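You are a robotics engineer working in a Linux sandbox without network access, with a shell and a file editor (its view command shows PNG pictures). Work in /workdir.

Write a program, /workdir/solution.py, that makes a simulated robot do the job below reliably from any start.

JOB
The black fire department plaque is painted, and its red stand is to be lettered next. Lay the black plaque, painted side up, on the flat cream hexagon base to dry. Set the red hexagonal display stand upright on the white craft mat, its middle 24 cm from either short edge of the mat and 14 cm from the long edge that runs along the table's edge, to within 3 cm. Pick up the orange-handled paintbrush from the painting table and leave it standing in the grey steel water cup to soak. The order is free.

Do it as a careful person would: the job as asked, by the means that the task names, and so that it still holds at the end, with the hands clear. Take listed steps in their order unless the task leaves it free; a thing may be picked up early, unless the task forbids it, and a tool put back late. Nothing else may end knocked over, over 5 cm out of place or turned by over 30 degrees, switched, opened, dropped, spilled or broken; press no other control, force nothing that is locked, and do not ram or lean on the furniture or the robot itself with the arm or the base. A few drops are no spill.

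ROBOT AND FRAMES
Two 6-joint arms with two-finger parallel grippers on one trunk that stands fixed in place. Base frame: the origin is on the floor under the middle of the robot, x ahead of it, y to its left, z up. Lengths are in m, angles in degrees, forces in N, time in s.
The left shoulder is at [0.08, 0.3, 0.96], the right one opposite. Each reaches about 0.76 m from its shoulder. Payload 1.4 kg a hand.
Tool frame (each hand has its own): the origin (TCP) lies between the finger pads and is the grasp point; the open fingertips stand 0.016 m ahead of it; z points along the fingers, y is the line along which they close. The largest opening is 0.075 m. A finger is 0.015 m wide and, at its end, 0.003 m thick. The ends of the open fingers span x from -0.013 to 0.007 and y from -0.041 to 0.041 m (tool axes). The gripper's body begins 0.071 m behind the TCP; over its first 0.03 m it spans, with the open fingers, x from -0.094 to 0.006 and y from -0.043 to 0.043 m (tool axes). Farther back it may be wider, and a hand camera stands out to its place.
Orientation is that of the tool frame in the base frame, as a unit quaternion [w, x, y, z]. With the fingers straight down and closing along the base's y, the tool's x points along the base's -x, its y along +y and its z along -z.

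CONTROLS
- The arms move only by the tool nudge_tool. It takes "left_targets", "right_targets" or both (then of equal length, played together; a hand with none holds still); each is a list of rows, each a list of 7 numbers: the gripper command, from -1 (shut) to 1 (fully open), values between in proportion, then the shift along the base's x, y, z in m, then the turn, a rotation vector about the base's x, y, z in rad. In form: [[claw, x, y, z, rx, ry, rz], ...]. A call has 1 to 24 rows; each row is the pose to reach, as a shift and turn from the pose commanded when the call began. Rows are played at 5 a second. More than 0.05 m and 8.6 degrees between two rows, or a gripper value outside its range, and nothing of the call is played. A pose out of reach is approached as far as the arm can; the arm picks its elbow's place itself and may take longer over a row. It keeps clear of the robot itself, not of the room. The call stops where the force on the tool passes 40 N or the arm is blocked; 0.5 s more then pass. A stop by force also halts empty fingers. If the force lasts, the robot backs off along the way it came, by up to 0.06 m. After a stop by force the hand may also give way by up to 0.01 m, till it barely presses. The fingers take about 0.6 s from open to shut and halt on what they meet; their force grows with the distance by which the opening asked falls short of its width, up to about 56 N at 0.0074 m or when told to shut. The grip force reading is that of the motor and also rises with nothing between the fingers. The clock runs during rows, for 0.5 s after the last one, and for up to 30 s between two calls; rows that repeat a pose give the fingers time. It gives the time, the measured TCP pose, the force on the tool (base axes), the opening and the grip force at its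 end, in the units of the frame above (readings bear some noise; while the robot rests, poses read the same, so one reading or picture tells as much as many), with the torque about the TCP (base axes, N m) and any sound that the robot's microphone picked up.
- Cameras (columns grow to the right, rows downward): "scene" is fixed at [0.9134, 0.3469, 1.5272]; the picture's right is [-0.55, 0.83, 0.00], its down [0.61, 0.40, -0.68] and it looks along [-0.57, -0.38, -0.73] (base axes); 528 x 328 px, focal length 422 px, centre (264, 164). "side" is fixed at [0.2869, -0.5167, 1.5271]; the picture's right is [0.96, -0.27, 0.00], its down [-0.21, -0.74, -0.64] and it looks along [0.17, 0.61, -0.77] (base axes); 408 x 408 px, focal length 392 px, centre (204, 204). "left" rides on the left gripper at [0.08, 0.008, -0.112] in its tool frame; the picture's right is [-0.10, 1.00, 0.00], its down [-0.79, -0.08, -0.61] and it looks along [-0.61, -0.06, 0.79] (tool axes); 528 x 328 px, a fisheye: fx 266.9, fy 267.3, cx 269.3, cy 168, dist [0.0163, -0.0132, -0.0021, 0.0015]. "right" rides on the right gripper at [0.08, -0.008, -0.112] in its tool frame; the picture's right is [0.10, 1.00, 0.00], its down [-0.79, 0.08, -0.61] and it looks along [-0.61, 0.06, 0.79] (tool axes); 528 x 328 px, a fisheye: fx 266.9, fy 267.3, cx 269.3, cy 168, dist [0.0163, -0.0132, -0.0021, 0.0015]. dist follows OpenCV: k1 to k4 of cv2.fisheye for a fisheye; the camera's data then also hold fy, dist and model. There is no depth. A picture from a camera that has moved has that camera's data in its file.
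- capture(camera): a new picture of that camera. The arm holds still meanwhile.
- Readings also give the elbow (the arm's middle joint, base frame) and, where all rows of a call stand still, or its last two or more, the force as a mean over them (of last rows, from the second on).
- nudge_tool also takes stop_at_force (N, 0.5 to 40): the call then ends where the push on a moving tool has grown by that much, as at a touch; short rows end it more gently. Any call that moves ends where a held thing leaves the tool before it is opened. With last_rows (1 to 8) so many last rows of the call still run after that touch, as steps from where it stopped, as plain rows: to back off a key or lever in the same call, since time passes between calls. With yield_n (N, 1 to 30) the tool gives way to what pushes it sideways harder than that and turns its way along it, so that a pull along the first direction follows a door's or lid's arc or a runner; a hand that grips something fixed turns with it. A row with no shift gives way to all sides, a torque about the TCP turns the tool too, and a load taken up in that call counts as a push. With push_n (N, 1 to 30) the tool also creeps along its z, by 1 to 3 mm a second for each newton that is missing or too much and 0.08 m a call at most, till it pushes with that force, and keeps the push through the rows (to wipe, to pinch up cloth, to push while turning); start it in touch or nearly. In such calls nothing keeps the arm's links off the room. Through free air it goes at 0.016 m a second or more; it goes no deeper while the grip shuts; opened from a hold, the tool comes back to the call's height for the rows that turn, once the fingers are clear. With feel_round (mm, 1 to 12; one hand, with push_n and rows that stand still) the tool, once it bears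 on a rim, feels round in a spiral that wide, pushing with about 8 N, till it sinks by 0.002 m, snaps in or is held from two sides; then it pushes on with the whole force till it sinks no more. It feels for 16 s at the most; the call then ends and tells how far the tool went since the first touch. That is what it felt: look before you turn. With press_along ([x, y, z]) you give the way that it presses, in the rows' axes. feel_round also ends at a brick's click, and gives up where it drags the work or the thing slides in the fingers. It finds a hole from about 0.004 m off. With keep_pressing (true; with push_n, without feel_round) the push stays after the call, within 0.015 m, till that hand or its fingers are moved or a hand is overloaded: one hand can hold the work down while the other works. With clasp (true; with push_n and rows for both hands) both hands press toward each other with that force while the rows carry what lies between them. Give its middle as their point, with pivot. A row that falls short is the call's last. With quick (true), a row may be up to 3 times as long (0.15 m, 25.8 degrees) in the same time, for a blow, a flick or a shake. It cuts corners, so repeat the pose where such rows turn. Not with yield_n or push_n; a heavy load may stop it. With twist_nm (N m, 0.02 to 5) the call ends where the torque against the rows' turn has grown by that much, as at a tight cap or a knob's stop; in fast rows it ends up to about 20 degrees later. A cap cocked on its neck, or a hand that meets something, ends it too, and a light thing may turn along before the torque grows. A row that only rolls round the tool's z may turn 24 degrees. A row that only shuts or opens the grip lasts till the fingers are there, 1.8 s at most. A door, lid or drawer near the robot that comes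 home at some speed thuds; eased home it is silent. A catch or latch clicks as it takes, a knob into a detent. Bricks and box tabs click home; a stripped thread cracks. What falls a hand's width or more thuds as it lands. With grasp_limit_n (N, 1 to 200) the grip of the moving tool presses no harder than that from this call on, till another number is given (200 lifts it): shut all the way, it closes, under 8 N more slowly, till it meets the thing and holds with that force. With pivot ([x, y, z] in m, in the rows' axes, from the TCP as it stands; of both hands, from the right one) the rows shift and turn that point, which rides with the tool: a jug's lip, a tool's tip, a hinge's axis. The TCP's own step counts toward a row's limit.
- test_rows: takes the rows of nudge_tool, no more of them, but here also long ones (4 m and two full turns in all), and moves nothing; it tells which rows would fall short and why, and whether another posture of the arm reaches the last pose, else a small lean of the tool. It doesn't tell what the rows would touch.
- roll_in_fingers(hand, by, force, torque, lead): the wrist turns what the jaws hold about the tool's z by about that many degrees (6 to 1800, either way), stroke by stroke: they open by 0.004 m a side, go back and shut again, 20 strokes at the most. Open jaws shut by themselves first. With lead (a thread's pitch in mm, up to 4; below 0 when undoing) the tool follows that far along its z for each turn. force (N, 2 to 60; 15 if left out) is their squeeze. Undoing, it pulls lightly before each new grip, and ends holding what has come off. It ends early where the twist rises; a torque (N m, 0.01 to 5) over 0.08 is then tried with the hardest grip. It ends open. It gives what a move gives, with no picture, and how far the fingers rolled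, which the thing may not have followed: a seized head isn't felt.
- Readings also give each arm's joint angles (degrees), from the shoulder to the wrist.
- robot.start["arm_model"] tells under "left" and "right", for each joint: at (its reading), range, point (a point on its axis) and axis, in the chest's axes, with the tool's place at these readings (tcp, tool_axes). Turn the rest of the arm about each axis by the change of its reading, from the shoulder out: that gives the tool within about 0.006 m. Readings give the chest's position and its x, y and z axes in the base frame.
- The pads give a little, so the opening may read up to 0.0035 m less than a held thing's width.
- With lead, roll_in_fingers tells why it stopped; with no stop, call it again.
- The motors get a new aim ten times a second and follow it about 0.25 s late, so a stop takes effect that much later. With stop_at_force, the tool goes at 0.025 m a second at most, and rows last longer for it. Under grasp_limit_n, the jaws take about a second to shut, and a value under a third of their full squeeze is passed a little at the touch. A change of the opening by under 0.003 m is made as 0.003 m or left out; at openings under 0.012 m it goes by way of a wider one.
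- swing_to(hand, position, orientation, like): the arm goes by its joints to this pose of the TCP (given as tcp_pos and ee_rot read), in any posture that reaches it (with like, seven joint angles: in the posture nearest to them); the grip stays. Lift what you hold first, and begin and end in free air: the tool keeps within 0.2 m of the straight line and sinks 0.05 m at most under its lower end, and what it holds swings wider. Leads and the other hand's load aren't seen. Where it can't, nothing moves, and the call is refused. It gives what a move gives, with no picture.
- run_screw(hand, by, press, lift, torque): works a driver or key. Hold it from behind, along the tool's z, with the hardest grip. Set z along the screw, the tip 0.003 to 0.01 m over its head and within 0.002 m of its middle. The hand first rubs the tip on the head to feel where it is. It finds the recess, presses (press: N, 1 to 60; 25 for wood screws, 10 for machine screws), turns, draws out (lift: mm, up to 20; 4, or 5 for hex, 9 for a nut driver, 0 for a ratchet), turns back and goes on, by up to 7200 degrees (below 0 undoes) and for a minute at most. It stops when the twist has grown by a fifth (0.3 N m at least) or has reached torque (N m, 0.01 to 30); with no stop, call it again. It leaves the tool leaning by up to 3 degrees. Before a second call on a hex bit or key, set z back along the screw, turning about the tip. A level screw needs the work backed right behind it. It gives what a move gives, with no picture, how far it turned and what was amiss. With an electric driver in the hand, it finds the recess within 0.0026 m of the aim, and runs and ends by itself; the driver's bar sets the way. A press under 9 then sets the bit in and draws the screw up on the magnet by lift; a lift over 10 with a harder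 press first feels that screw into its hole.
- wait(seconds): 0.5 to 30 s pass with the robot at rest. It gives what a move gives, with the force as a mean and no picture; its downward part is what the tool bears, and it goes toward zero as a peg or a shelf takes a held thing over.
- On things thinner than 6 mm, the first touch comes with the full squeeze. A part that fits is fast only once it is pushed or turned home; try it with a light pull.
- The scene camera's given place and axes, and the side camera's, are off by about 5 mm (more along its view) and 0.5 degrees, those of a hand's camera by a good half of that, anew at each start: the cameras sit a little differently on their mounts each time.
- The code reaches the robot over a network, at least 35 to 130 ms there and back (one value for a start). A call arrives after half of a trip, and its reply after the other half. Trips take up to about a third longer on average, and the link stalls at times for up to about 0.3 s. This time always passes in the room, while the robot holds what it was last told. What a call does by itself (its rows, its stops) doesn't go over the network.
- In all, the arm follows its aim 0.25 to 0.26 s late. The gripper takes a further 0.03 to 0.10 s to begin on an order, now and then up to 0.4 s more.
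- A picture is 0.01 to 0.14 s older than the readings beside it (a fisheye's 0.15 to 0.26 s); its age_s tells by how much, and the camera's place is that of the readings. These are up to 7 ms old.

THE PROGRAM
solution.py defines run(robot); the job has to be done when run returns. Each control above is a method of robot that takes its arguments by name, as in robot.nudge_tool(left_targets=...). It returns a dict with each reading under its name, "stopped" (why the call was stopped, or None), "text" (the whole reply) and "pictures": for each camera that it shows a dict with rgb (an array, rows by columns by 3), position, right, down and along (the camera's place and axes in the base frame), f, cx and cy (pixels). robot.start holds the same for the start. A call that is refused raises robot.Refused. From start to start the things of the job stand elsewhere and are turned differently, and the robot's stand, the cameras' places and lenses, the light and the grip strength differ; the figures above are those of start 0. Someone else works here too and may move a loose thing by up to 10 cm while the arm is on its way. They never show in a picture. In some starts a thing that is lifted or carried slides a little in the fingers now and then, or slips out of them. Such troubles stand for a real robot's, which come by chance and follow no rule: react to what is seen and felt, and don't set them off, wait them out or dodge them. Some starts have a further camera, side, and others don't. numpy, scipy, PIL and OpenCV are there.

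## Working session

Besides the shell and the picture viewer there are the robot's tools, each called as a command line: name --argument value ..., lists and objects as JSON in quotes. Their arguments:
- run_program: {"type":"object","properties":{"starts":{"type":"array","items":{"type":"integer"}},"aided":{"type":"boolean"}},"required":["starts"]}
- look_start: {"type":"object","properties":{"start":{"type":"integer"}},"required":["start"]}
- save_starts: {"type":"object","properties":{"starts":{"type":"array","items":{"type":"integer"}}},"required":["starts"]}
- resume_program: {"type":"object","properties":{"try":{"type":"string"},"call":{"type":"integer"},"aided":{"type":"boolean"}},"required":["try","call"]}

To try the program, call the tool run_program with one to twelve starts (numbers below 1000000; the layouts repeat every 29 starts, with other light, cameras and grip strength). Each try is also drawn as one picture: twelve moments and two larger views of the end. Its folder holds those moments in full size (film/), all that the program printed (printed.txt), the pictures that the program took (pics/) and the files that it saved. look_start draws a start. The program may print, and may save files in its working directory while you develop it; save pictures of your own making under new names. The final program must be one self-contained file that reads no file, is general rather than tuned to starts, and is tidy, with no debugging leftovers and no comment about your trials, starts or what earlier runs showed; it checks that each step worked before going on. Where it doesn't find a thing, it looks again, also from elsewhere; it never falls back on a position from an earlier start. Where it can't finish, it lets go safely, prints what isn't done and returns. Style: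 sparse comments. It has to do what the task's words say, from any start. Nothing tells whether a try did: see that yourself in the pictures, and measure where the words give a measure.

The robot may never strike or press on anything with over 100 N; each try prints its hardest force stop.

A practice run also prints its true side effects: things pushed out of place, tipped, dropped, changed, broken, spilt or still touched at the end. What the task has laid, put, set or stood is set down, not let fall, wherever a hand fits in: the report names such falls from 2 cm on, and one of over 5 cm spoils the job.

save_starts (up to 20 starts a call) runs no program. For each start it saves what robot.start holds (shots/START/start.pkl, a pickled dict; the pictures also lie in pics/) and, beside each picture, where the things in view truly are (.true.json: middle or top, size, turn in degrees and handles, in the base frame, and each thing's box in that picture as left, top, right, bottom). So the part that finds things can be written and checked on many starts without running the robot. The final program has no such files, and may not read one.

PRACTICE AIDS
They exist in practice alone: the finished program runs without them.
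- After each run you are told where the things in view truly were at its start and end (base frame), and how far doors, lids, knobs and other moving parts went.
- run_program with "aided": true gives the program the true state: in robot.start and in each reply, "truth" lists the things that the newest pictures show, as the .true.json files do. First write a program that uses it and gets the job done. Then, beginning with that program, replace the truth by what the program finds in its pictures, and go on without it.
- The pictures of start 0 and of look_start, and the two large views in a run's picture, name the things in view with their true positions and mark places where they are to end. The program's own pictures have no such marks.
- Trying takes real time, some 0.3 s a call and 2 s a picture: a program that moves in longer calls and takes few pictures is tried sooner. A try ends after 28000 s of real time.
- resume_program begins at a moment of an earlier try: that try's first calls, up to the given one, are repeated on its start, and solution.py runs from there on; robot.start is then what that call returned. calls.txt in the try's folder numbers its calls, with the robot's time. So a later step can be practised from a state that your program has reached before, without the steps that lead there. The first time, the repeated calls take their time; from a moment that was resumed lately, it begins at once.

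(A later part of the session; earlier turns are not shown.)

run_program --starts '[101,146,147,148,156,157,158,159,162,164,173]'

```text
start 101: the program ran to its end; ended at 278 s after 200 calls; force stops 0; side effects: none; picture: runs/026_start101/film.png
truly, at the start (base frame, m): black plaque middle [0.38, 0.063, 0.764], turned -49.0 degrees; bare hexagon base middle [0.523, 0.127, 0.769], turned -45.0 degrees; red display stand middle [0.401, 0.278, 0.799], turned 146.0 degrees; craft mat top [0.375, 0.092, 0.762], turned -45.0 degrees; round brush middle [0.513, 0.005, 0.766], turned 100.0 degrees; steel water cup middle [0.691, -0.19, 0.805], turned -34.0 degrees; monkey bust middle [0.462, 0.379, 0.806], turned -45.0 degrees; crumpled paper towel middle [0.318, 0.326, 0.772], its own corners [[0.335, 0.304, 0.77], [0.342, 0.338, 0.769], [0.3, 0.346, 0.764], [0.295, 0.316, 0.769]], 57% lying open; used paper towel middle [0.364, 0.39, 0.772], its own corners [[0.397, 0.382, 0.767], [0.369, 0.421, 0.773], [0.339, 0.408, 0.763], [0.353, 0.362, 0.766]], 71% lying open; black bottle cap middle [0.427, 0.395, 0.766], turned -45.0 degrees; bottle cap middle [0.551, 0.316, 0.831], turned -129.0 degrees; explorer figure middle [0.519, 0.361, 0.791], turned -45.0 degrees; thinner bottle middle [0.551, 0.316, 0.794], turned -129.0 degrees; tape scrap middle [0.495, -0.202, 0.762], its own corners [[0.483, -0.219, 0.76], [0.516, -0.196, 0.762], [0.507, -0.184, 0.762], [0.474, -0.207, 0.76]], 100% lying open; paint palette middle [0.28, 0.209, 0.767], turned -24.0 degrees; nozzle cap middle [0.58, 0.238, 0.891], turned -100.0 degrees
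truly, at the end (base frame, m): black plaque middle [0.522, 0.129, 0.778], turned 15.0 degrees; bare hexagon base middle [0.523, 0.127, 0.769], turned -45.0 degrees; red display stand middle [0.375, 0.089, 0.799], turned 114.0 degrees; craft mat top [0.375, 0.092, 0.762], turned -45.0 degrees; round brush middle [0.712, -0.191, 0.836], turned 170.0 degrees; steel water cup middle [0.691, -0.19, 0.805], turned -34.0 degrees; crumpled paper towel middle [0.318, 0.326, 0.772], its own corners [[0.335, 0.304, 0.77], [0.342, 0.338, 0.769], [0.3, 0.346, 0.764], [0.295, 0.316, 0.769]], 57% lying open; paint palette middle [0.28, 0.209, 0.767], turned -24.0 degrees; used paper towel middle [0.364, 0.39, 0.772], its own corners [[0.397, 0.382, 0.767], [0.369, 0.421, 0.773], [0.339, 0.408, 0.763], [0.353, 0.362, 0.766]], 71% lying open; monkey bust middle [0.462, 0.379, 0.806], turned -45.0 degrees; black bottle cap middle [0.427, 0.395, 0.766], turned -45.0 degrees; rescue worker figure middle [0.431, 0.454, 0.792], turned -45.0 degrees; bottle cap middle [0.551, 0.316, 0.831], turned -129.0 degrees; tape scrap middle [0.495, -0.202, 0.762], its own corners [[0.483, -0.219, 0.76], [0.516, -0.196, 0.762], [0.507, -0.184, 0.762], [0.474, -0.207, 0.76]], 100% lying open; nozzle cap middle [0.58, 0.238, 0.891], turned -100.0 degrees; explorer figure middle [0.519, 0.361, 0.791], turned -45.0 degrees
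Trouble: stopped in row 6 (left hand): the held thing left the tool; the commanded pose is now the measured one

start 146: the program ran to its end; ended at 200 s after 161 calls; force stops 0; side effects: none; picture: runs/026_start146/film.png
truly, at the start (base frame, m): black plaque middle [0.392, 0.151, 0.764], turned 119.0 degrees; bare hexagon base middle [0.61, 0.07, 0.769], turned -90.0 degrees; red display stand middle [0.634, 0.252, 0.799], turned -98.0 degrees; craft mat top [0.48, 0.15, 0.762], turned -90.0 degrees; round brush middle [0.51, -0.011, 0.766], turned 14.0 degrees; steel water cup middle [0.45, -0.256, 0.805], turned 36.0 degrees; paint palette middle [0.496, 0.3, 0.767], turned -69.0 degrees; tape scrap middle [0.357, -0.143, 0.762], its own corners [[0.336, -0.146, 0.76], [0.376, -0.154, 0.762], [0.379, -0.139, 0.762], [0.339, -0.132, 0.76]], 100% lying open; pot lid middle [0.517, -0.145, 0.82], turned 180.0 degrees; gesso pot middle [0.517, -0.145, 0.791], turned 180.0 degrees; crumpled paper towel middle [0.605, 0.355, 0.772], its own corners [[0.602, 0.328, 0.77], [0.63, 0.347, 0.769], [0.607, 0.383, 0.764], [0.582, 0.365, 0.769]], 57% lying open; rinse cup middle [0.54, -0.09, 0.786], turned 60.0 degrees; used paper towel middle [0.683, 0.369, 0.772], its own corners [[0.701, 0.339, 0.767], [0.708, 0.387, 0.773], [0.678, 0.399, 0.763], [0.656, 0.356, 0.766]], 71% lying open; bottle cap middle [0.686, -0.132, 0.868], turned 180.0 degrees; brush cleaner bottle middle [0.686, -0.132, 0.816], turned 180.0 degrees; black bottle cap middle [0.731, 0.328, 0.766], turned -90.0 degrees
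truly, at the end (base frame, m): black plaque middle [0.615, 0.076, 0.778], turned 98.0 degrees; bare hexagon base middle [0.611, 0.073, 0.769], turned -91.0 degrees; red display stand middle [0.484, 0.146, 0.799], turned -131.0 degrees; craft mat top [0.48, 0.15, 0.762], turned -90.0 degrees; round brush middle [0.443, -0.275, 0.836], turned 65.0 degrees; steel water cup middle [0.45, -0.256, 0.805], turned 35.0 degrees; tape scrap middle [0.357, -0.143, 0.762], its own corners [[0.336, -0.146, 0.76], [0.376, -0.154, 0.762], [0.379, -0.139, 0.762], [0.339, -0.132, 0.76]], 100% lying open; paint palette middle [0.496, 0.3, 0.767], turned -69.0 degrees; pot lid middle [0.517, -0.145, 0.82], turned 180.0 degrees; gesso pot middle [0.517, -0.145, 0.791], turned 180.0 degrees; rinse cup middle [0.54, -0.09, 0.786], turned 60.0 degrees; crumpled paper towel middle [0.605, 0.355, 0.772], its own corners [[0.602, 0.328, 0.77], [0.63, 0.347, 0.769], [0.607, 0.383, 0.764], [0.582, 0.365, 0.769]], 57% lying open; bottle cap middle [0.686, -0.132, 0.868], turned 180.0 degrees

start 147: the program ran to its end; ended at 218 s after 169 calls; force stops 0; side effects: none; picture: runs/026_start147/film.png
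truly, at the start (base frame, m): black plaque middle [0.428, 0.039, 0.764], turned 108.0 degrees; bare hexagon base middle [0.533, 0.102, 0.769], turned -136.0 degrees; red display stand middle [0.447, 0.242, 0.799], turned -43.0 degrees; craft mat top [0.41, 0.057, 0.762], turned -45.0 degrees; round brush middle [0.478, -0.061, 0.766], turned 29.0 degrees; steel water cup middle [0.648, -0.275, 0.805], turned -71.0 degrees; crumpled paper towel middle [0.354, 0.291, 0.772], its own corners [[0.37, 0.269, 0.77], [0.377, 0.302, 0.769], [0.335, 0.311, 0.764], [0.33, 0.281, 0.769]], 57% lying open; used paper towel middle [0.399, 0.355, 0.772], its own corners [[0.432, 0.347, 0.767], [0.404, 0.386, 0.773], [0.374, 0.373, 0.763], [0.389, 0.327, 0.766]], 71% lying open; monkey bust middle [0.498, 0.343, 0.806], turned -45.0 degrees; black bottle cap middle [0.462, 0.36, 0.766], turned -45.0 degrees; rescue worker figure middle [0.467, 0.419, 0.792], turned -45.0 degrees; tape scrap middle [0.53, -0.237, 0.762], its own corners [[0.518, -0.255, 0.76], [0.551, -0.232, 0.762], [0.543, -0.22, 0.762], [0.51, -0.242, 0.76]], 100% lying open; paint palette middle [0.315, 0.174, 0.767], turned -24.0 degrees; explorer figure middle [0.555, 0.326, 0.791], turned -45.0 degrees; bottle cap middle [0.587, 0.281, 0.831], turned -129.0 degrees; thinner bottle middle [0.587, 0.281, 0.794], turned -129.0 degrees
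truly, at the end (base frame, m): black plaque middle [0.531, 0.108, 0.778], turned 113.0 degrees; bare hexagon base middle [0.533, 0.108, 0.769], turned -136.0 degrees; red display stand middle [0.413, 0.053, 0.799], turned -77.0 degrees; craft mat top [0.41, 0.057, 0.762], turned -45.0 degrees; round brush middle [0.635, -0.26, 0.836], turned -50.0 degrees; steel water cup middle [0.648, -0.275, 0.805], turned -71.0 degrees; crumpled paper towel middle [0.354, 0.291, 0.772], its own corners [[0.37, 0.269, 0.77], [0.377, 0.302, 0.769], [0.335, 0.311, 0.764], [0.33, 0.281, 0.769]], 57% lying open; used paper towel middle [0.399, 0.355, 0.772], its own corners [[0.432, 0.347, 0.767], [0.404, 0.386, 0.773], [0.374, 0.373, 0.763], [0.389, 0.327, 0.766]], 71% lying open; paint palette middle [0.315, 0.174, 0.767], turned -24.0 degrees; monkey bust middle [0.498, 0.343, 0.806], turned -45.0 degrees; black bottle cap middle [0.462, 0.36, 0.766], turned -45.0 degrees; rescue worker figure middle [0.467, 0.419, 0.792], turned -45.0 degrees; tape scrap middle [0.53, -0.237, 0.762], its own corners [[0.518, -0.255, 0.76], [0.551, -0.232, 0.762], [0.543, -0.22, 0.762], [0.51, -0.242, 0.76]], 100% lying open; bottle cap middle [0.587, 0.281, 0.831], turned -129.0 degrees; explorer figure middle [0.555, 0.326, 0.791], turned -45.0 degrees; bottle cap middle [0.579, 0.398, 0.827], turned -75.0 degrees
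Trouble: the plaque is not where it was

start 148: the program ran to its end; ended at 247 s after 190 calls; force stops 0; side effects: none; picture: runs/026_start148/film.png
truly, at the start (base frame, m): black plaque middle [0.343, 0.078, 0.764], turned -116.0 degrees; bare hexagon base middle [0.494, 0.22, 0.769], turned -101.0 degrees; red display stand middle [0.407, 0.346, 0.799], turned -36.0 degrees; craft mat top [0.375, 0.163, 0.762], turned -45.0 degrees; round brush middle [0.526, 0.064, 0.766], turned -142.0 degrees; steel water cup middle [0.619, -0.228, 0.805], turned 140.0 degrees; crumpled paper towel middle [0.318, 0.397, 0.772], its own corners [[0.335, 0.375, 0.77], [0.342, 0.408, 0.769], [0.3, 0.417, 0.764], [0.295, 0.387, 0.769]], 57% lying open; paint palette middle [0.28, 0.28, 0.767], turned -24.0 degrees; nozzle cap middle [0.58, 0.309, 0.891], turned -100.0 degrees; bottle cap middle [0.551, 0.387, 0.831], turned -129.0 degrees; monkey bust middle [0.462, 0.45, 0.806], turned -45.0 degrees; bottle cap middle [0.576, 0.268, 0.824], turned -133.0 degrees; used paper towel middle [0.364, 0.461, 0.772], its own corners [[0.397, 0.453, 0.767], [0.369, 0.492, 0.773], [0.339, 0.479, 0.763], [0.353, 0.433, 0.766]], 71% lying open; water squeeze bottle middle [0.58, 0.309, 0.819], turned -100.0 degrees; thinner bottle middle [0.551, 0.387, 0.794], turned -129.0 degrees; black bottle cap middle [0.427, 0.466, 0.766], turned -45.0 degrees
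truly, at the end (base frame, m): black plaque middle [0.497, 0.221, 0.778], turned -152.0 degrees; bare hexagon base middle [0.493, 0.219, 0.769], turned -100.0 degrees; red display stand middle [0.38, 0.158, 0.799], turned -68.0 degrees; craft mat top [0.375, 0.163, 0.762], turned -45.0 degrees; round brush middle [0.621, -0.206, 0.836], turned -90.0 degrees; steel water cup middle [0.619, -0.228, 0.805], turned 140.0 degrees; paint palette middle [0.28, 0.28, 0.767], turned -24.0 degrees; crumpled paper towel middle [0.318, 0.397, 0.772], its own corners [[0.335, 0.375, 0.77], [0.342, 0.408, 0.769], [0.3, 0.417, 0.764], [0.295, 0.387, 0.769]], 57% lying open; used paper towel middle [0.364, 0.461, 0.772], its own corners [[0.397, 0.453, 0.767], [0.369, 0.492, 0.773], [0.339, 0.479, 0.763], [0.353, 0.433, 0.766]], 71% lying open; monkey bust middle [0.462, 0.45, 0.806], turned -45.0 degrees; black bottle cap middle [0.427, 0.466, 0.766], turned -45.0 degrees; nozzle cap middle [0.58, 0.309, 0.891], turned -100.0 degrees; bottle cap middle [0.551, 0.387, 0.831], turned -129.0 degrees; bottle cap middle [0.576, 0.268, 0.824], turned -133.0 degrees; rescue worker figure middle [0.431, 0.525, 0.792], turned -45.0 degrees; thinner bottle middle [0.551, 0.387, 0.794], turned -129.0 degrees

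start 156: the program ran to its end; ended at 236 s after 195 calls; force stops 0; side effects: none; picture: runs/026_start156/film.png
truly, at the start (base frame, m): black plaque middle [0.362, 0.0, 0.764], turned 54.0 degrees; bare hexagon base middle [0.523, 0.127, 0.769], turned -45.0 degrees; red display stand middle [0.406, 0.278, 0.799], turned 45.0 degrees; craft mat top [0.375, 0.092, 0.762], turned -45.0 degrees; round brush middle [0.545, 0.023, 0.766], turned -129.0 degrees; steel water cup middle [0.441, -0.11, 0.807], turned -77.0 degrees; monkey bust middle [0.462, 0.379, 0.806], turned -45.0 degrees; crumpled paper towel middle [0.318, 0.326, 0.772], its own corners [[0.335, 0.304, 0.77], [0.342, 0.338, 0.769], [0.3, 0.346, 0.764], [0.295, 0.316, 0.769]], 57% lying open; used paper towel middle [0.364, 0.39, 0.772], its own corners [[0.397, 0.382, 0.767], [0.369, 0.421, 0.773], [0.339, 0.408, 0.763], [0.353, 0.362, 0.766]], 71% lying open; black bottle cap middle [0.427, 0.395, 0.766], turned -45.0 degrees; bottle cap middle [0.551, 0.316, 0.831], turned -129.0 degrees; explorer figure middle [0.519, 0.361, 0.791], turned -45.0 degrees; thinner bottle middle [0.551, 0.316, 0.794], turned -129.0 degrees; tape scrap middle [0.495, -0.202, 0.762], its own corners [[0.483, -0.219, 0.76], [0.516, -0.196, 0.762], [0.507, -0.184, 0.762], [0.474, -0.207, 0.76]], 100% lying open; paint palette middle [0.28, 0.209, 0.767], turned -24.0 degrees; rescue worker figure middle [0.431, 0.454, 0.792], turned -45.0 degrees
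truly, at the end (base frame, m): black plaque middle [0.523, 0.132, 0.778], turned 114.0 degrees; bare hexagon base middle [0.522, 0.132, 0.769], turned -46.0 degrees; red display stand middle [0.372, 0.09, 0.799], turned 14.0 degrees; craft mat top [0.375, 0.092, 0.762], turned -45.0 degrees; round brush middle [0.461, -0.113, 0.837], turned 166.0 degrees; steel water cup middle [0.441, -0.11, 0.807], turned -77.0 degrees; crumpled paper towel middle [0.318, 0.326, 0.772], its own corners [[0.335, 0.304, 0.77], [0.342, 0.338, 0.769], [0.3, 0.346, 0.764], [0.295, 0.316, 0.769]], 57% lying open; paint palette middle [0.28, 0.209, 0.767], turned -24.0 degrees; used paper towel middle [0.364, 0.39, 0.772], its own corners [[0.397, 0.382, 0.767], [0.369, 0.421, 0.773], [0.339, 0.408, 0.763], [0.353, 0.362, 0.766]], 71% lying open; monkey bust middle [0.462, 0.379, 0.806], turned -45.0 degrees; black bottle cap middle [0.427, 0.395, 0.766], turned -45.0 degrees; rescue worker figure middle [0.431, 0.454, 0.792], turned -45.0 degrees; bottle cap middle [0.551, 0.316, 0.831], turned -129.0 degrees; nozzle cap middle [0.58, 0.238, 0.891], turned -100.0 degrees; tape scrap middle [0.495, -0.202, 0.762], its own corners [[0.483, -0.219, 0.76], [0.516, -0.196, 0.762], [0.507, -0.184, 0.762], [0.474, -0.207, 0.76]], 100% lying open; explorer figure middle [0.519, 0.361, 0.791], turned -45.0 degrees
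Trouble: the plaque is not where it was

start 157: the program ran to its end; ended at 205 s after 156 calls; force stops 0; side effects: none; picture: runs/026_start157/film.png
truly, at the start (base frame, m): black plaque middle [0.392, -0.046, 0.764], turned -94.0 degrees; bare hexagon base middle [0.582, 0.037, 0.769], turned -132.0 degrees; red display stand middle [0.447, 0.237, 0.799], turned 125.0 degrees; craft mat top [0.41, 0.057, 0.762], turned -45.0 degrees; round brush middle [0.491, -0.137, 0.766], turned -115.0 degrees; steel water cup middle [0.603, -0.206, 0.805], turned -30.0 degrees; crumpled paper towel middle [0.354, 0.291, 0.772], its own corners [[0.37, 0.269, 0.77], [0.377, 0.302, 0.769], [0.335, 0.311, 0.764], [0.33, 0.281, 0.769]], 57% lying open; used paper towel middle [0.399, 0.355, 0.772], its own corners [[0.432, 0.347, 0.767], [0.404, 0.386, 0.773], [0.374, 0.373, 0.763], [0.389, 0.327, 0.766]], 71% lying open; monkey bust middle [0.498, 0.343, 0.806], turned -45.0 degrees; black bottle cap middle [0.462, 0.36, 0.766], turned -45.0 degrees; rescue worker figure middle [0.467, 0.419, 0.792], turned -45.0 degrees; tape scrap middle [0.53, -0.237, 0.762], its own corners [[0.518, -0.255, 0.76], [0.551, -0.232, 0.762], [0.543, -0.22, 0.762], [0.51, -0.242, 0.76]], 100% lying open; explorer figure middle [0.555, 0.326, 0.791], turned -45.0 degrees; bottle cap middle [0.587, 0.281, 0.831], turned -129.0 degrees; paint palette middle [0.315, 0.174, 0.767], turned -24.0 degrees; bottle cap middle [0.579, 0.398, 0.827], turned -75.0 degrees
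truly, at the end (base frame, m): black plaque middle [0.582, 0.041, 0.778], turned -94.0 degrees; bare hexagon base middle [0.582, 0.04, 0.769], turned -132.0 degrees; red display stand middle [0.414, 0.057, 0.799], turned 93.0 degrees; craft mat top [0.41, 0.057, 0.762], turned -45.0 degrees; round brush middle [0.617, -0.19, 0.836], turned -133.0 degrees; steel water cup middle [0.603, -0.206, 0.805], turned -30.0 degrees; crumpled paper towel middle [0.354, 0.291, 0.772], its own corners [[0.37, 0.269, 0.77], [0.377, 0.302, 0.769], [0.335, 0.311, 0.764], [0.33, 0.281, 0.769]], 57% lying open; used paper towel middle [0.399, 0.355, 0.772], its own corners [[0.432, 0.347, 0.767], [0.404, 0.386, 0.773], [0.374, 0.373, 0.763], [0.389, 0.327, 0.766]], 71% lying open; paint palette middle [0.315, 0.174, 0.767], turned -24.0 degrees; monkey bust middle [0.498, 0.343, 0.806], turned -45.0 degrees; black bottle cap middle [0.462, 0.36, 0.766], turned -45.0 degrees; rescue worker figure middle [0.467, 0.419, 0.792], turned -45.0 degrees; bottle cap middle [0.587, 0.281, 0.831], turned -129.0 degrees; tape scrap middle [0.53, -0.237, 0.762], its own corners [[0.518, -0.255, 0.76], [0.551, -0.232, 0.762], [0.543, -0.22, 0.762], [0.51, -0.242, 0.76]], 100% lying open; explorer figure middle [0.555, 0.326, 0.791], turned -45.0 degrees; bottle cap middle [0.579, 0.398, 0.827], turned -75.0 degrees

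start 158: the program ran to its end; ended at 209 s after 159 calls; force stops 0; side effects: none; picture: runs/026_start158/film.png
truly, at the start (base frame, m): black plaque middle [0.421, 0.064, 0.764], turned -69.0 degrees; bare hexagon base middle [0.594, 0.127, 0.769], turned -45.0 degrees; red display stand middle [0.466, 0.281, 0.799], turned -47.0 degrees; craft mat top [0.445, 0.092, 0.762], turned -45.0 degrees; round brush middle [0.494, -0.084, 0.766], turned -86.0 degrees; steel water cup middle [0.651, -0.228, 0.805], turned -43.0 degrees; crumpled paper towel middle [0.389, 0.326, 0.772], its own corners [[0.406, 0.304, 0.77], [0.412, 0.338, 0.769], [0.371, 0.346, 0.764], [0.365, 0.316, 0.769]], 57% lying open; used paper towel middle [0.435, 0.39, 0.772], its own corners [[0.468, 0.382, 0.767], [0.439, 0.421, 0.773], [0.41, 0.408, 0.763], [0.424, 0.362, 0.766]], 71% lying open; paint palette middle [0.35, 0.209, 0.767], turned -24.0 degrees; monkey bust middle [0.533, 0.379, 0.806], turned -45.0 degrees; black bottle cap middle [0.498, 0.395, 0.766], turned -45.0 degrees; rescue worker figure middle [0.502, 0.454, 0.792], turned -45.0 degrees; tape scrap middle [0.566, -0.202, 0.762], its own corners [[0.553, -0.219, 0.76], [0.587, -0.196, 0.762], [0.578, -0.184, 0.762], [0.545, -0.207, 0.76]], 100% lying open; explorer figure middle [0.59, 0.361, 0.791], turned -45.0 degrees; bottle cap middle [0.622, 0.316, 0.831], turned -129.0 degrees; thinner bottle middle [0.622, 0.316, 0.794], turned -129.0 degrees
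truly, at the end (base frame, m): black plaque middle [0.594, 0.127, 0.778], turned -75.0 degrees; bare hexagon base middle [0.594, 0.131, 0.769], turned -46.0 degrees; red display stand middle [0.461, 0.101, 0.799], turned -72.0 degrees; craft mat top [0.445, 0.092, 0.762], turned -45.0 degrees; round brush middle [0.666, -0.213, 0.836], turned -135.0 degrees; steel water cup middle [0.651, -0.228, 0.805], turned -43.0 degrees; crumpled paper towel middle [0.389, 0.326, 0.772], its own corners [[0.406, 0.304, 0.77], [0.412, 0.338, 0.769], [0.371, 0.346, 0.764], [0.365, 0.316, 0.769]], 57% lying open; paint palette middle [0.35, 0.209, 0.767], turned -24.0 degrees; used paper towel middle [0.435, 0.39, 0.772], its own corners [[0.468, 0.382, 0.767], [0.439, 0.421, 0.773], [0.41, 0.408, 0.763], [0.424, 0.362, 0.766]], 71% lying open; monkey bust middle [0.533, 0.379, 0.806], turned -45.0 degrees; black bottle cap middle [0.498, 0.395, 0.766], turned -45.0 degrees; rescue worker figure middle [0.502, 0.454, 0.792], turned -45.0 degrees; bottle cap middle [0.622, 0.316, 0.831], turned -129.0 degrees; tape scrap middle [0.566, -0.202, 0.762], its own corners [[0.553, -0.219, 0.76], [0.587, -0.196, 0.762], [0.578, -0.184, 0.762], [0.545, -0.207, 0.76]], 100% lying open; explorer figure middle [0.59, 0.361, 0.791], turned -45.0 degrees; nozzle cap middle [0.651, 0.238, 0.891], turned -100.0 degrees

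start 159: the program ran to its end; ended at 248 s after 191 calls; force stops 0; side effects: none; picture: runs/026_start159/film.png
truly, at the start (base frame, m): black plaque middle [0.38, 0.063, 0.764], turned -49.0 degrees; bare hexagon base middle [0.523, 0.127, 0.769], turned -45.0 degrees; red display stand middle [0.401, 0.278, 0.799], turned 146.0 degrees; craft mat top [0.375, 0.092, 0.762], turned -45.0 degrees; round brush middle [0.513, 0.005, 0.766], turned 100.0 degrees; steel water cup middle [0.691, -0.19, 0.805], turned -34.0 degrees; monkey bust middle [0.462, 0.379, 0.806], turned -45.0 degrees; crumpled paper towel middle [0.318, 0.326, 0.772], its own corners [[0.335, 0.304, 0.77], [0.342, 0.338, 0.769], [0.3, 0.346, 0.764], [0.295, 0.316, 0.769]], 57% lying open; used paper towel middle [0.364, 0.39, 0.772], its own corners [[0.397, 0.382, 0.767], [0.369, 0.421, 0.773], [0.339, 0.408, 0.763], [0.353, 0.362, 0.766]], 71% lying open; black bottle cap middle [0.427, 0.395, 0.766], turned -45.0 degrees; bottle cap middle [0.551, 0.316, 0.831], turned -129.0 degrees; explorer figure middle [0.519, 0.361, 0.791], turned -45.0 degrees; thinner bottle middle [0.551, 0.316, 0.794], turned -129.0 degrees; tape scrap middle [0.495, -0.202, 0.762], its own corners [[0.483, -0.219, 0.76], [0.516, -0.196, 0.762], [0.507, -0.184, 0.762], [0.474, -0.207, 0.76]], 100% lying open; rescue worker figure middle [0.431, 0.454, 0.792], turned -45.0 degrees; paint palette middle [0.28, 0.209, 0.767], turned -24.0 degrees
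truly, at the end (base frame, m): black plaque middle [0.52, 0.13, 0.778], turned -45.0 degrees; bare hexagon base middle [0.521, 0.13, 0.769], turned -45.0 degrees; red display stand middle [0.381, 0.089, 0.799], turned 117.0 degrees; craft mat top [0.375, 0.092, 0.762], turned -45.0 degrees; round brush middle [0.708, -0.202, 0.836], turned 143.0 degrees; steel water cup middle [0.691, -0.19, 0.805], turned -34.0 degrees; crumpled paper towel middle [0.318, 0.326, 0.772], its own corners [[0.335, 0.304, 0.77], [0.342, 0.338, 0.769], [0.3, 0.346, 0.764], [0.295, 0.316, 0.769]], 57% lying open; paint palette middle [0.28, 0.209, 0.767], turned -24.0 degrees; used paper towel middle [0.364, 0.39, 0.772], its own corners [[0.397, 0.382, 0.767], [0.369, 0.421, 0.773], [0.339, 0.408, 0.763], [0.353, 0.362, 0.766]], 71% lying open; monkey bust middle [0.462, 0.379, 0.806], turned -45.0 degrees; black bottle cap middle [0.427, 0.395, 0.766], turned -45.0 degrees; rescue worker figure middle [0.431, 0.454, 0.792], turned -45.0 degrees; bottle cap middle [0.551, 0.316, 0.831], turned -129.0 degrees; nozzle cap middle [0.58, 0.238, 0.891], turned -100.0 degrees; explorer figure middle [0.519, 0.361, 0.791], turned -45.0 degrees; tape scrap middle [0.495, -0.202, 0.762], its own corners [[0.483, -0.219, 0.76], [0.516, -0.196, 0.762], [0.507, -0.184, 0.762], [0.474, -0.207, 0.76]], 100% lying open

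start 162: the program ran to its end; ended at 233 s after 176 calls; force stops 0; side effects: none; picture: runs/026_start162/film.png
truly, at the start (base frame, m): black plaque middle [0.387, 0.047, 0.764], turned -139.0 degrees; bare hexagon base middle [0.482, 0.162, 0.769], turned 28.0 degrees; red display stand middle [0.414, 0.274, 0.799], turned -40.0 degrees; craft mat top [0.375, 0.092, 0.762], turned -45.0 degrees; round brush middle [0.472, -0.033, 0.766], turned 38.0 degrees; steel water cup middle [0.595, -0.216, 0.805], turned 108.0 degrees; monkey bust middle [0.462, 0.379, 0.806], turned -45.0 degrees; crumpled paper towel middle [0.318, 0.326, 0.772], its own corners [[0.335, 0.304, 0.77], [0.342, 0.338, 0.769], [0.3, 0.346, 0.764], [0.295, 0.316, 0.769]], 57% lying open; used paper towel middle [0.364, 0.39, 0.772], its own corners [[0.397, 0.382, 0.767], [0.369, 0.421, 0.773], [0.339, 0.408, 0.763], [0.353, 0.362, 0.766]], 71% lying open; black bottle cap middle [0.427, 0.395, 0.766], turned -45.0 degrees; bottle cap middle [0.551, 0.316, 0.831], turned -129.0 degrees; explorer figure middle [0.519, 0.361, 0.791], turned -45.0 degrees; tape scrap middle [0.495, -0.202, 0.762], its own corners [[0.483, -0.219, 0.76], [0.516, -0.196, 0.762], [0.507, -0.184, 0.762], [0.474, -0.207, 0.76]], 100% lying open; thinner bottle middle [0.551, 0.316, 0.794], turned -129.0 degrees; paint palette middle [0.28, 0.209, 0.767], turned -24.0 degrees; rescue worker figure middle [0.431, 0.454, 0.792], turned -45.0 degrees
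truly, at the end (base frame, m): black plaque middle [0.481, 0.158, 0.778], turned -155.0 degrees; bare hexagon base middle [0.48, 0.161, 0.769], turned 28.0 degrees; red display stand middle [0.375, 0.088, 0.799], turned -76.0 degrees; craft mat top [0.375, 0.092, 0.762], turned -45.0 degrees; round brush middle [0.596, -0.237, 0.836], turned 80.0 degrees; steel water cup middle [0.595, -0.216, 0.805], turned 108.0 degrees; crumpled paper towel middle [0.318, 0.326, 0.772], its own corners [[0.335, 0.304, 0.77], [0.342, 0.338, 0.769], [0.3, 0.346, 0.764], [0.295, 0.316, 0.769]], 57% lying open; paint palette middle [0.28, 0.209, 0.767], turned -24.0 degrees; used paper towel middle [0.364, 0.39, 0.772], its own corners [[0.397, 0.382, 0.767], [0.369, 0.421, 0.773], [0.339, 0.408, 0.763], [0.353, 0.362, 0.766]], 71% lying open; monkey bust middle [0.462, 0.379, 0.806], turned -45.0 degrees; black bottle cap middle [0.427, 0.395, 0.766], turned -45.0 degrees; rescue worker figure middle [0.431, 0.454, 0.792], turned -45.0 degrees; bottle cap middle [0.551, 0.316, 0.831], turned -129.0 degrees; nozzle cap middle [0.58, 0.238, 0.891], turned -100.0 degrees; tape scrap middle [0.495, -0.202, 0.762], its own corners [[0.483, -0.219, 0.76], [0.516, -0.196, 0.762], [0.507, -0.184, 0.762], [0.474, -0.207, 0.76]], 100% lying open; explorer figure middle [0.519, 0.361, 0.791], turned -45.0 degrees
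Trouble: stopped in row 5 (left hand): the held thing left the tool; the commanded pose is now the measured one

start 164: the program ran to its end; ended at 206 s after 159 calls; force stops 0; side effects: none; picture: runs/026_start164/film.png
truly, at the start (base frame, m): black plaque middle [0.297, 0.091, 0.764], turned 23.0 degrees; bare hexagon base middle [0.477, 0.165, 0.769], turned 128.0 degrees; red display stand middle [0.37, 0.311, 0.799], turned 48.0 degrees; craft mat top [0.339, 0.127, 0.762], turned -45.0 degrees; round brush middle [0.38, 0.035, 0.766], turned 35.0 degrees; steel water cup middle [0.513, -0.132, 0.805], turned 19.0 degrees; bottle cap middle [0.516, 0.351, 0.831], turned -129.0 degrees; monkey bust middle [0.427, 0.414, 0.806], turned -45.0 degrees; nozzle cap middle [0.544, 0.274, 0.891], turned -100.0 degrees; thinner bottle middle [0.516, 0.351, 0.794], turned -129.0 degrees; water squeeze bottle middle [0.544, 0.274, 0.819], turned -100.0 degrees; explorer figure middle [0.484, 0.396, 0.791], turned -45.0 degrees; crumpled paper towel middle [0.283, 0.361, 0.772], its own corners [[0.3, 0.34, 0.77], [0.306, 0.373, 0.769], [0.264, 0.382, 0.764], [0.259, 0.352, 0.769]], 57% lying open; bottle cap middle [0.54, 0.232, 0.824], turned -133.0 degrees; black bottle cap middle [0.392, 0.431, 0.766], turned -45.0 degrees; used paper towel middle [0.329, 0.426, 0.772], its own corners [[0.362, 0.417, 0.767], [0.333, 0.456, 0.773], [0.304, 0.443, 0.763], [0.318, 0.397, 0.766]], 71% lying open
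truly, at the end (base frame, m): black plaque middle [0.475, 0.166, 0.778], turned 21.0 degrees; bare hexagon base middle [0.477, 0.165, 0.769], turned 128.0 degrees; red display stand middle [0.338, 0.126, 0.799], turned 13.0 degrees; craft mat top [0.339, 0.127, 0.762], turned -45.0 degrees; round brush middle [0.51, -0.152, 0.836], turned 74.0 degrees; steel water cup middle [0.513, -0.132, 0.805], turned 19.0 degrees; crumpled paper towel middle [0.283, 0.361, 0.772], its own corners [[0.3, 0.34, 0.77], [0.306, 0.373, 0.769], [0.264, 0.382, 0.764], [0.259, 0.352, 0.769]], 57% lying open; paint palette middle [0.244, 0.244, 0.767], turned -24.0 degrees; used paper towel middle [0.329, 0.426, 0.772], its own corners [[0.362, 0.417, 0.767], [0.333, 0.456, 0.773], [0.304, 0.443, 0.763], [0.318, 0.397, 0.766]], 71% lying open; monkey bust middle [0.427, 0.414, 0.806], turned -45.0 degrees; black bottle cap middle [0.392, 0.431, 0.766], turned -45.0 degrees; nozzle cap middle [0.544, 0.274, 0.891], turned -100.0 degrees; bottle cap middle [0.516, 0.351, 0.831], turned -129.0 degrees; rescue worker figure middle [0.396, 0.49, 0.792], turned -45.0 degrees; explorer figure middle [0.484, 0.396, 0.791], turned -45.0 degrees; thinner bottle middle [0.516, 0.351, 0.794], turned -129.0 degrees

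start 173: the program ran to its end; ended at 257 s after 187 calls; force stops 0; side effects: none; picture: runs/026_start173/film.png
truly, at the start (base frame, m): black plaque middle [0.432, -0.093, 0.764], turned 176.0 degrees; bare hexagon base middle [0.578, 0.085, 0.769], turned 51.0 degrees; red display stand middle [0.472, 0.211, 0.799], turned -54.0 degrees; craft mat top [0.445, 0.021, 0.762], turned -45.0 degrees; round brush middle [0.555, -0.078, 0.766], turned -137.0 degrees; steel water cup middle [0.618, -0.216, 0.805], turned -127.0 degrees; crumpled paper towel middle [0.389, 0.255, 0.772], its own corners [[0.406, 0.234, 0.77], [0.412, 0.267, 0.769], [0.371, 0.276, 0.764], [0.365, 0.246, 0.769]], 57% lying open; used paper towel middle [0.435, 0.32, 0.772], its own corners [[0.468, 0.311, 0.767], [0.439, 0.35, 0.773], [0.41, 0.337, 0.763], [0.424, 0.291, 0.766]], 71% lying open; monkey bust middle [0.533, 0.308, 0.806], turned -45.0 degrees; black bottle cap middle [0.498, 0.325, 0.766], turned -45.0 degrees; rescue worker figure middle [0.502, 0.384, 0.792], turned -45.0 degrees; paint palette middle [0.35, 0.138, 0.767], turned -24.0 degrees; tape scrap middle [0.566, -0.272, 0.762], its own corners [[0.553, -0.29, 0.76], [0.587, -0.267, 0.762], [0.578, -0.255, 0.762], [0.545, -0.278, 0.76]], 100% lying open; explorer figure middle [0.59, 0.29, 0.791], turned -45.0 degrees; bottle cap middle [0.614, 0.363, 0.827], turned -75.0 degrees; bottle cap middle [0.622, 0.245, 0.831], turned -129.0 degrees
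truly, at the end (base frame, m): black plaque middle [0.582, 0.088, 0.778], turned -75.0 degrees; bare hexagon base middle [0.579, 0.09, 0.769], turned 50.0 degrees; red display stand middle [0.448, 0.018, 0.799], turned -84.0 degrees; craft mat top [0.445, 0.021, 0.762], turned -45.0 degrees; round brush middle [0.631, -0.199, 0.836], turned -133.0 degrees; steel water cup middle [0.618, -0.216, 0.805], turned -127.0 degrees; crumpled paper towel middle [0.389, 0.255, 0.772], its own corners [[0.406, 0.234, 0.77], [0.412, 0.267, 0.769], [0.371, 0.276, 0.764], [0.365, 0.246, 0.769]], 57% lying open; used paper towel middle [0.435, 0.32, 0.772], its own corners [[0.468, 0.311, 0.767], [0.439, 0.35, 0.773], [0.41, 0.337, 0.763], [0.424, 0.291, 0.766]], 71% lying open; paint palette middle [0.35, 0.138, 0.767], turned -24.0 degrees; black bottle cap middle [0.498, 0.325, 0.766], turned -45.0 degrees; monkey bust middle [0.533, 0.308, 0.806], turned -45.0 degrees; rescue worker figure middle [0.502, 0.384, 0.792], turned -45.0 degrees; tape scrap middle [0.566, -0.272, 0.762], its own corners [[0.553, -0.29, 0.76], [0.587, -0.267, 0.762], [0.578, -0.255, 0.762], [0.545, -0.278, 0.76]], 100% lying open; bottle cap middle [0.614, 0.363, 0.827], turned -75.0 degrees; explorer figure middle [0.59, 0.29, 0.791], turned -45.0 degrees; bottle cap middle [0.622, 0.245, 0.831], turned -129.0 degrees
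```

```bash
cd /workdir && md5sum solution.py old/final_b.py && wc -l solution.py && ls runs | tail -20 && ls runs/026_start101 runs/026_start101/film && for s in 101 162 158 147 156; do echo "== $s"; cat runs/026_start$s/printed.txt; done
```

```text
9fd68945d5fa30c5ac2106e97e4645ad  solution.py
9fd68945d5fa30c5ac2106e97e4645ad  old/final_b.py
1571 solution.py
024_start48211
024_start512345
024_start640904
024_start7013
024_start777001
024_start90417
024_start918273
025_start101
025_start250001
026_start101
026_start146
026_start147
026_start148
026_start156
026_start157
026_start158
026_start159
026_start162
026_start164
026_start173
runs/026_start101:
calls.txt
film
film.png
pics
printed.txt
solution.py

runs/026_start101/film:
00_0s.png
01_22s.png
02_42s.png
03_63s.png
04_84s.png
05_105s.png
06_127s.png
07_161s.png
08_182s.png
09_214s.png
10_259s.png
11_278s.png
== 101
Trouble: stopped in row 6 (left hand): the held thing left the tool; the commanded pose is now the measured one
== 162
Trouble: stopped in row 5 (left hand): the held thing left the tool; the commanded pose is now the measured one
== 158
== 147
Trouble: the plaque is not where it was
== 156
Trouble: the plaque is not where it was
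```

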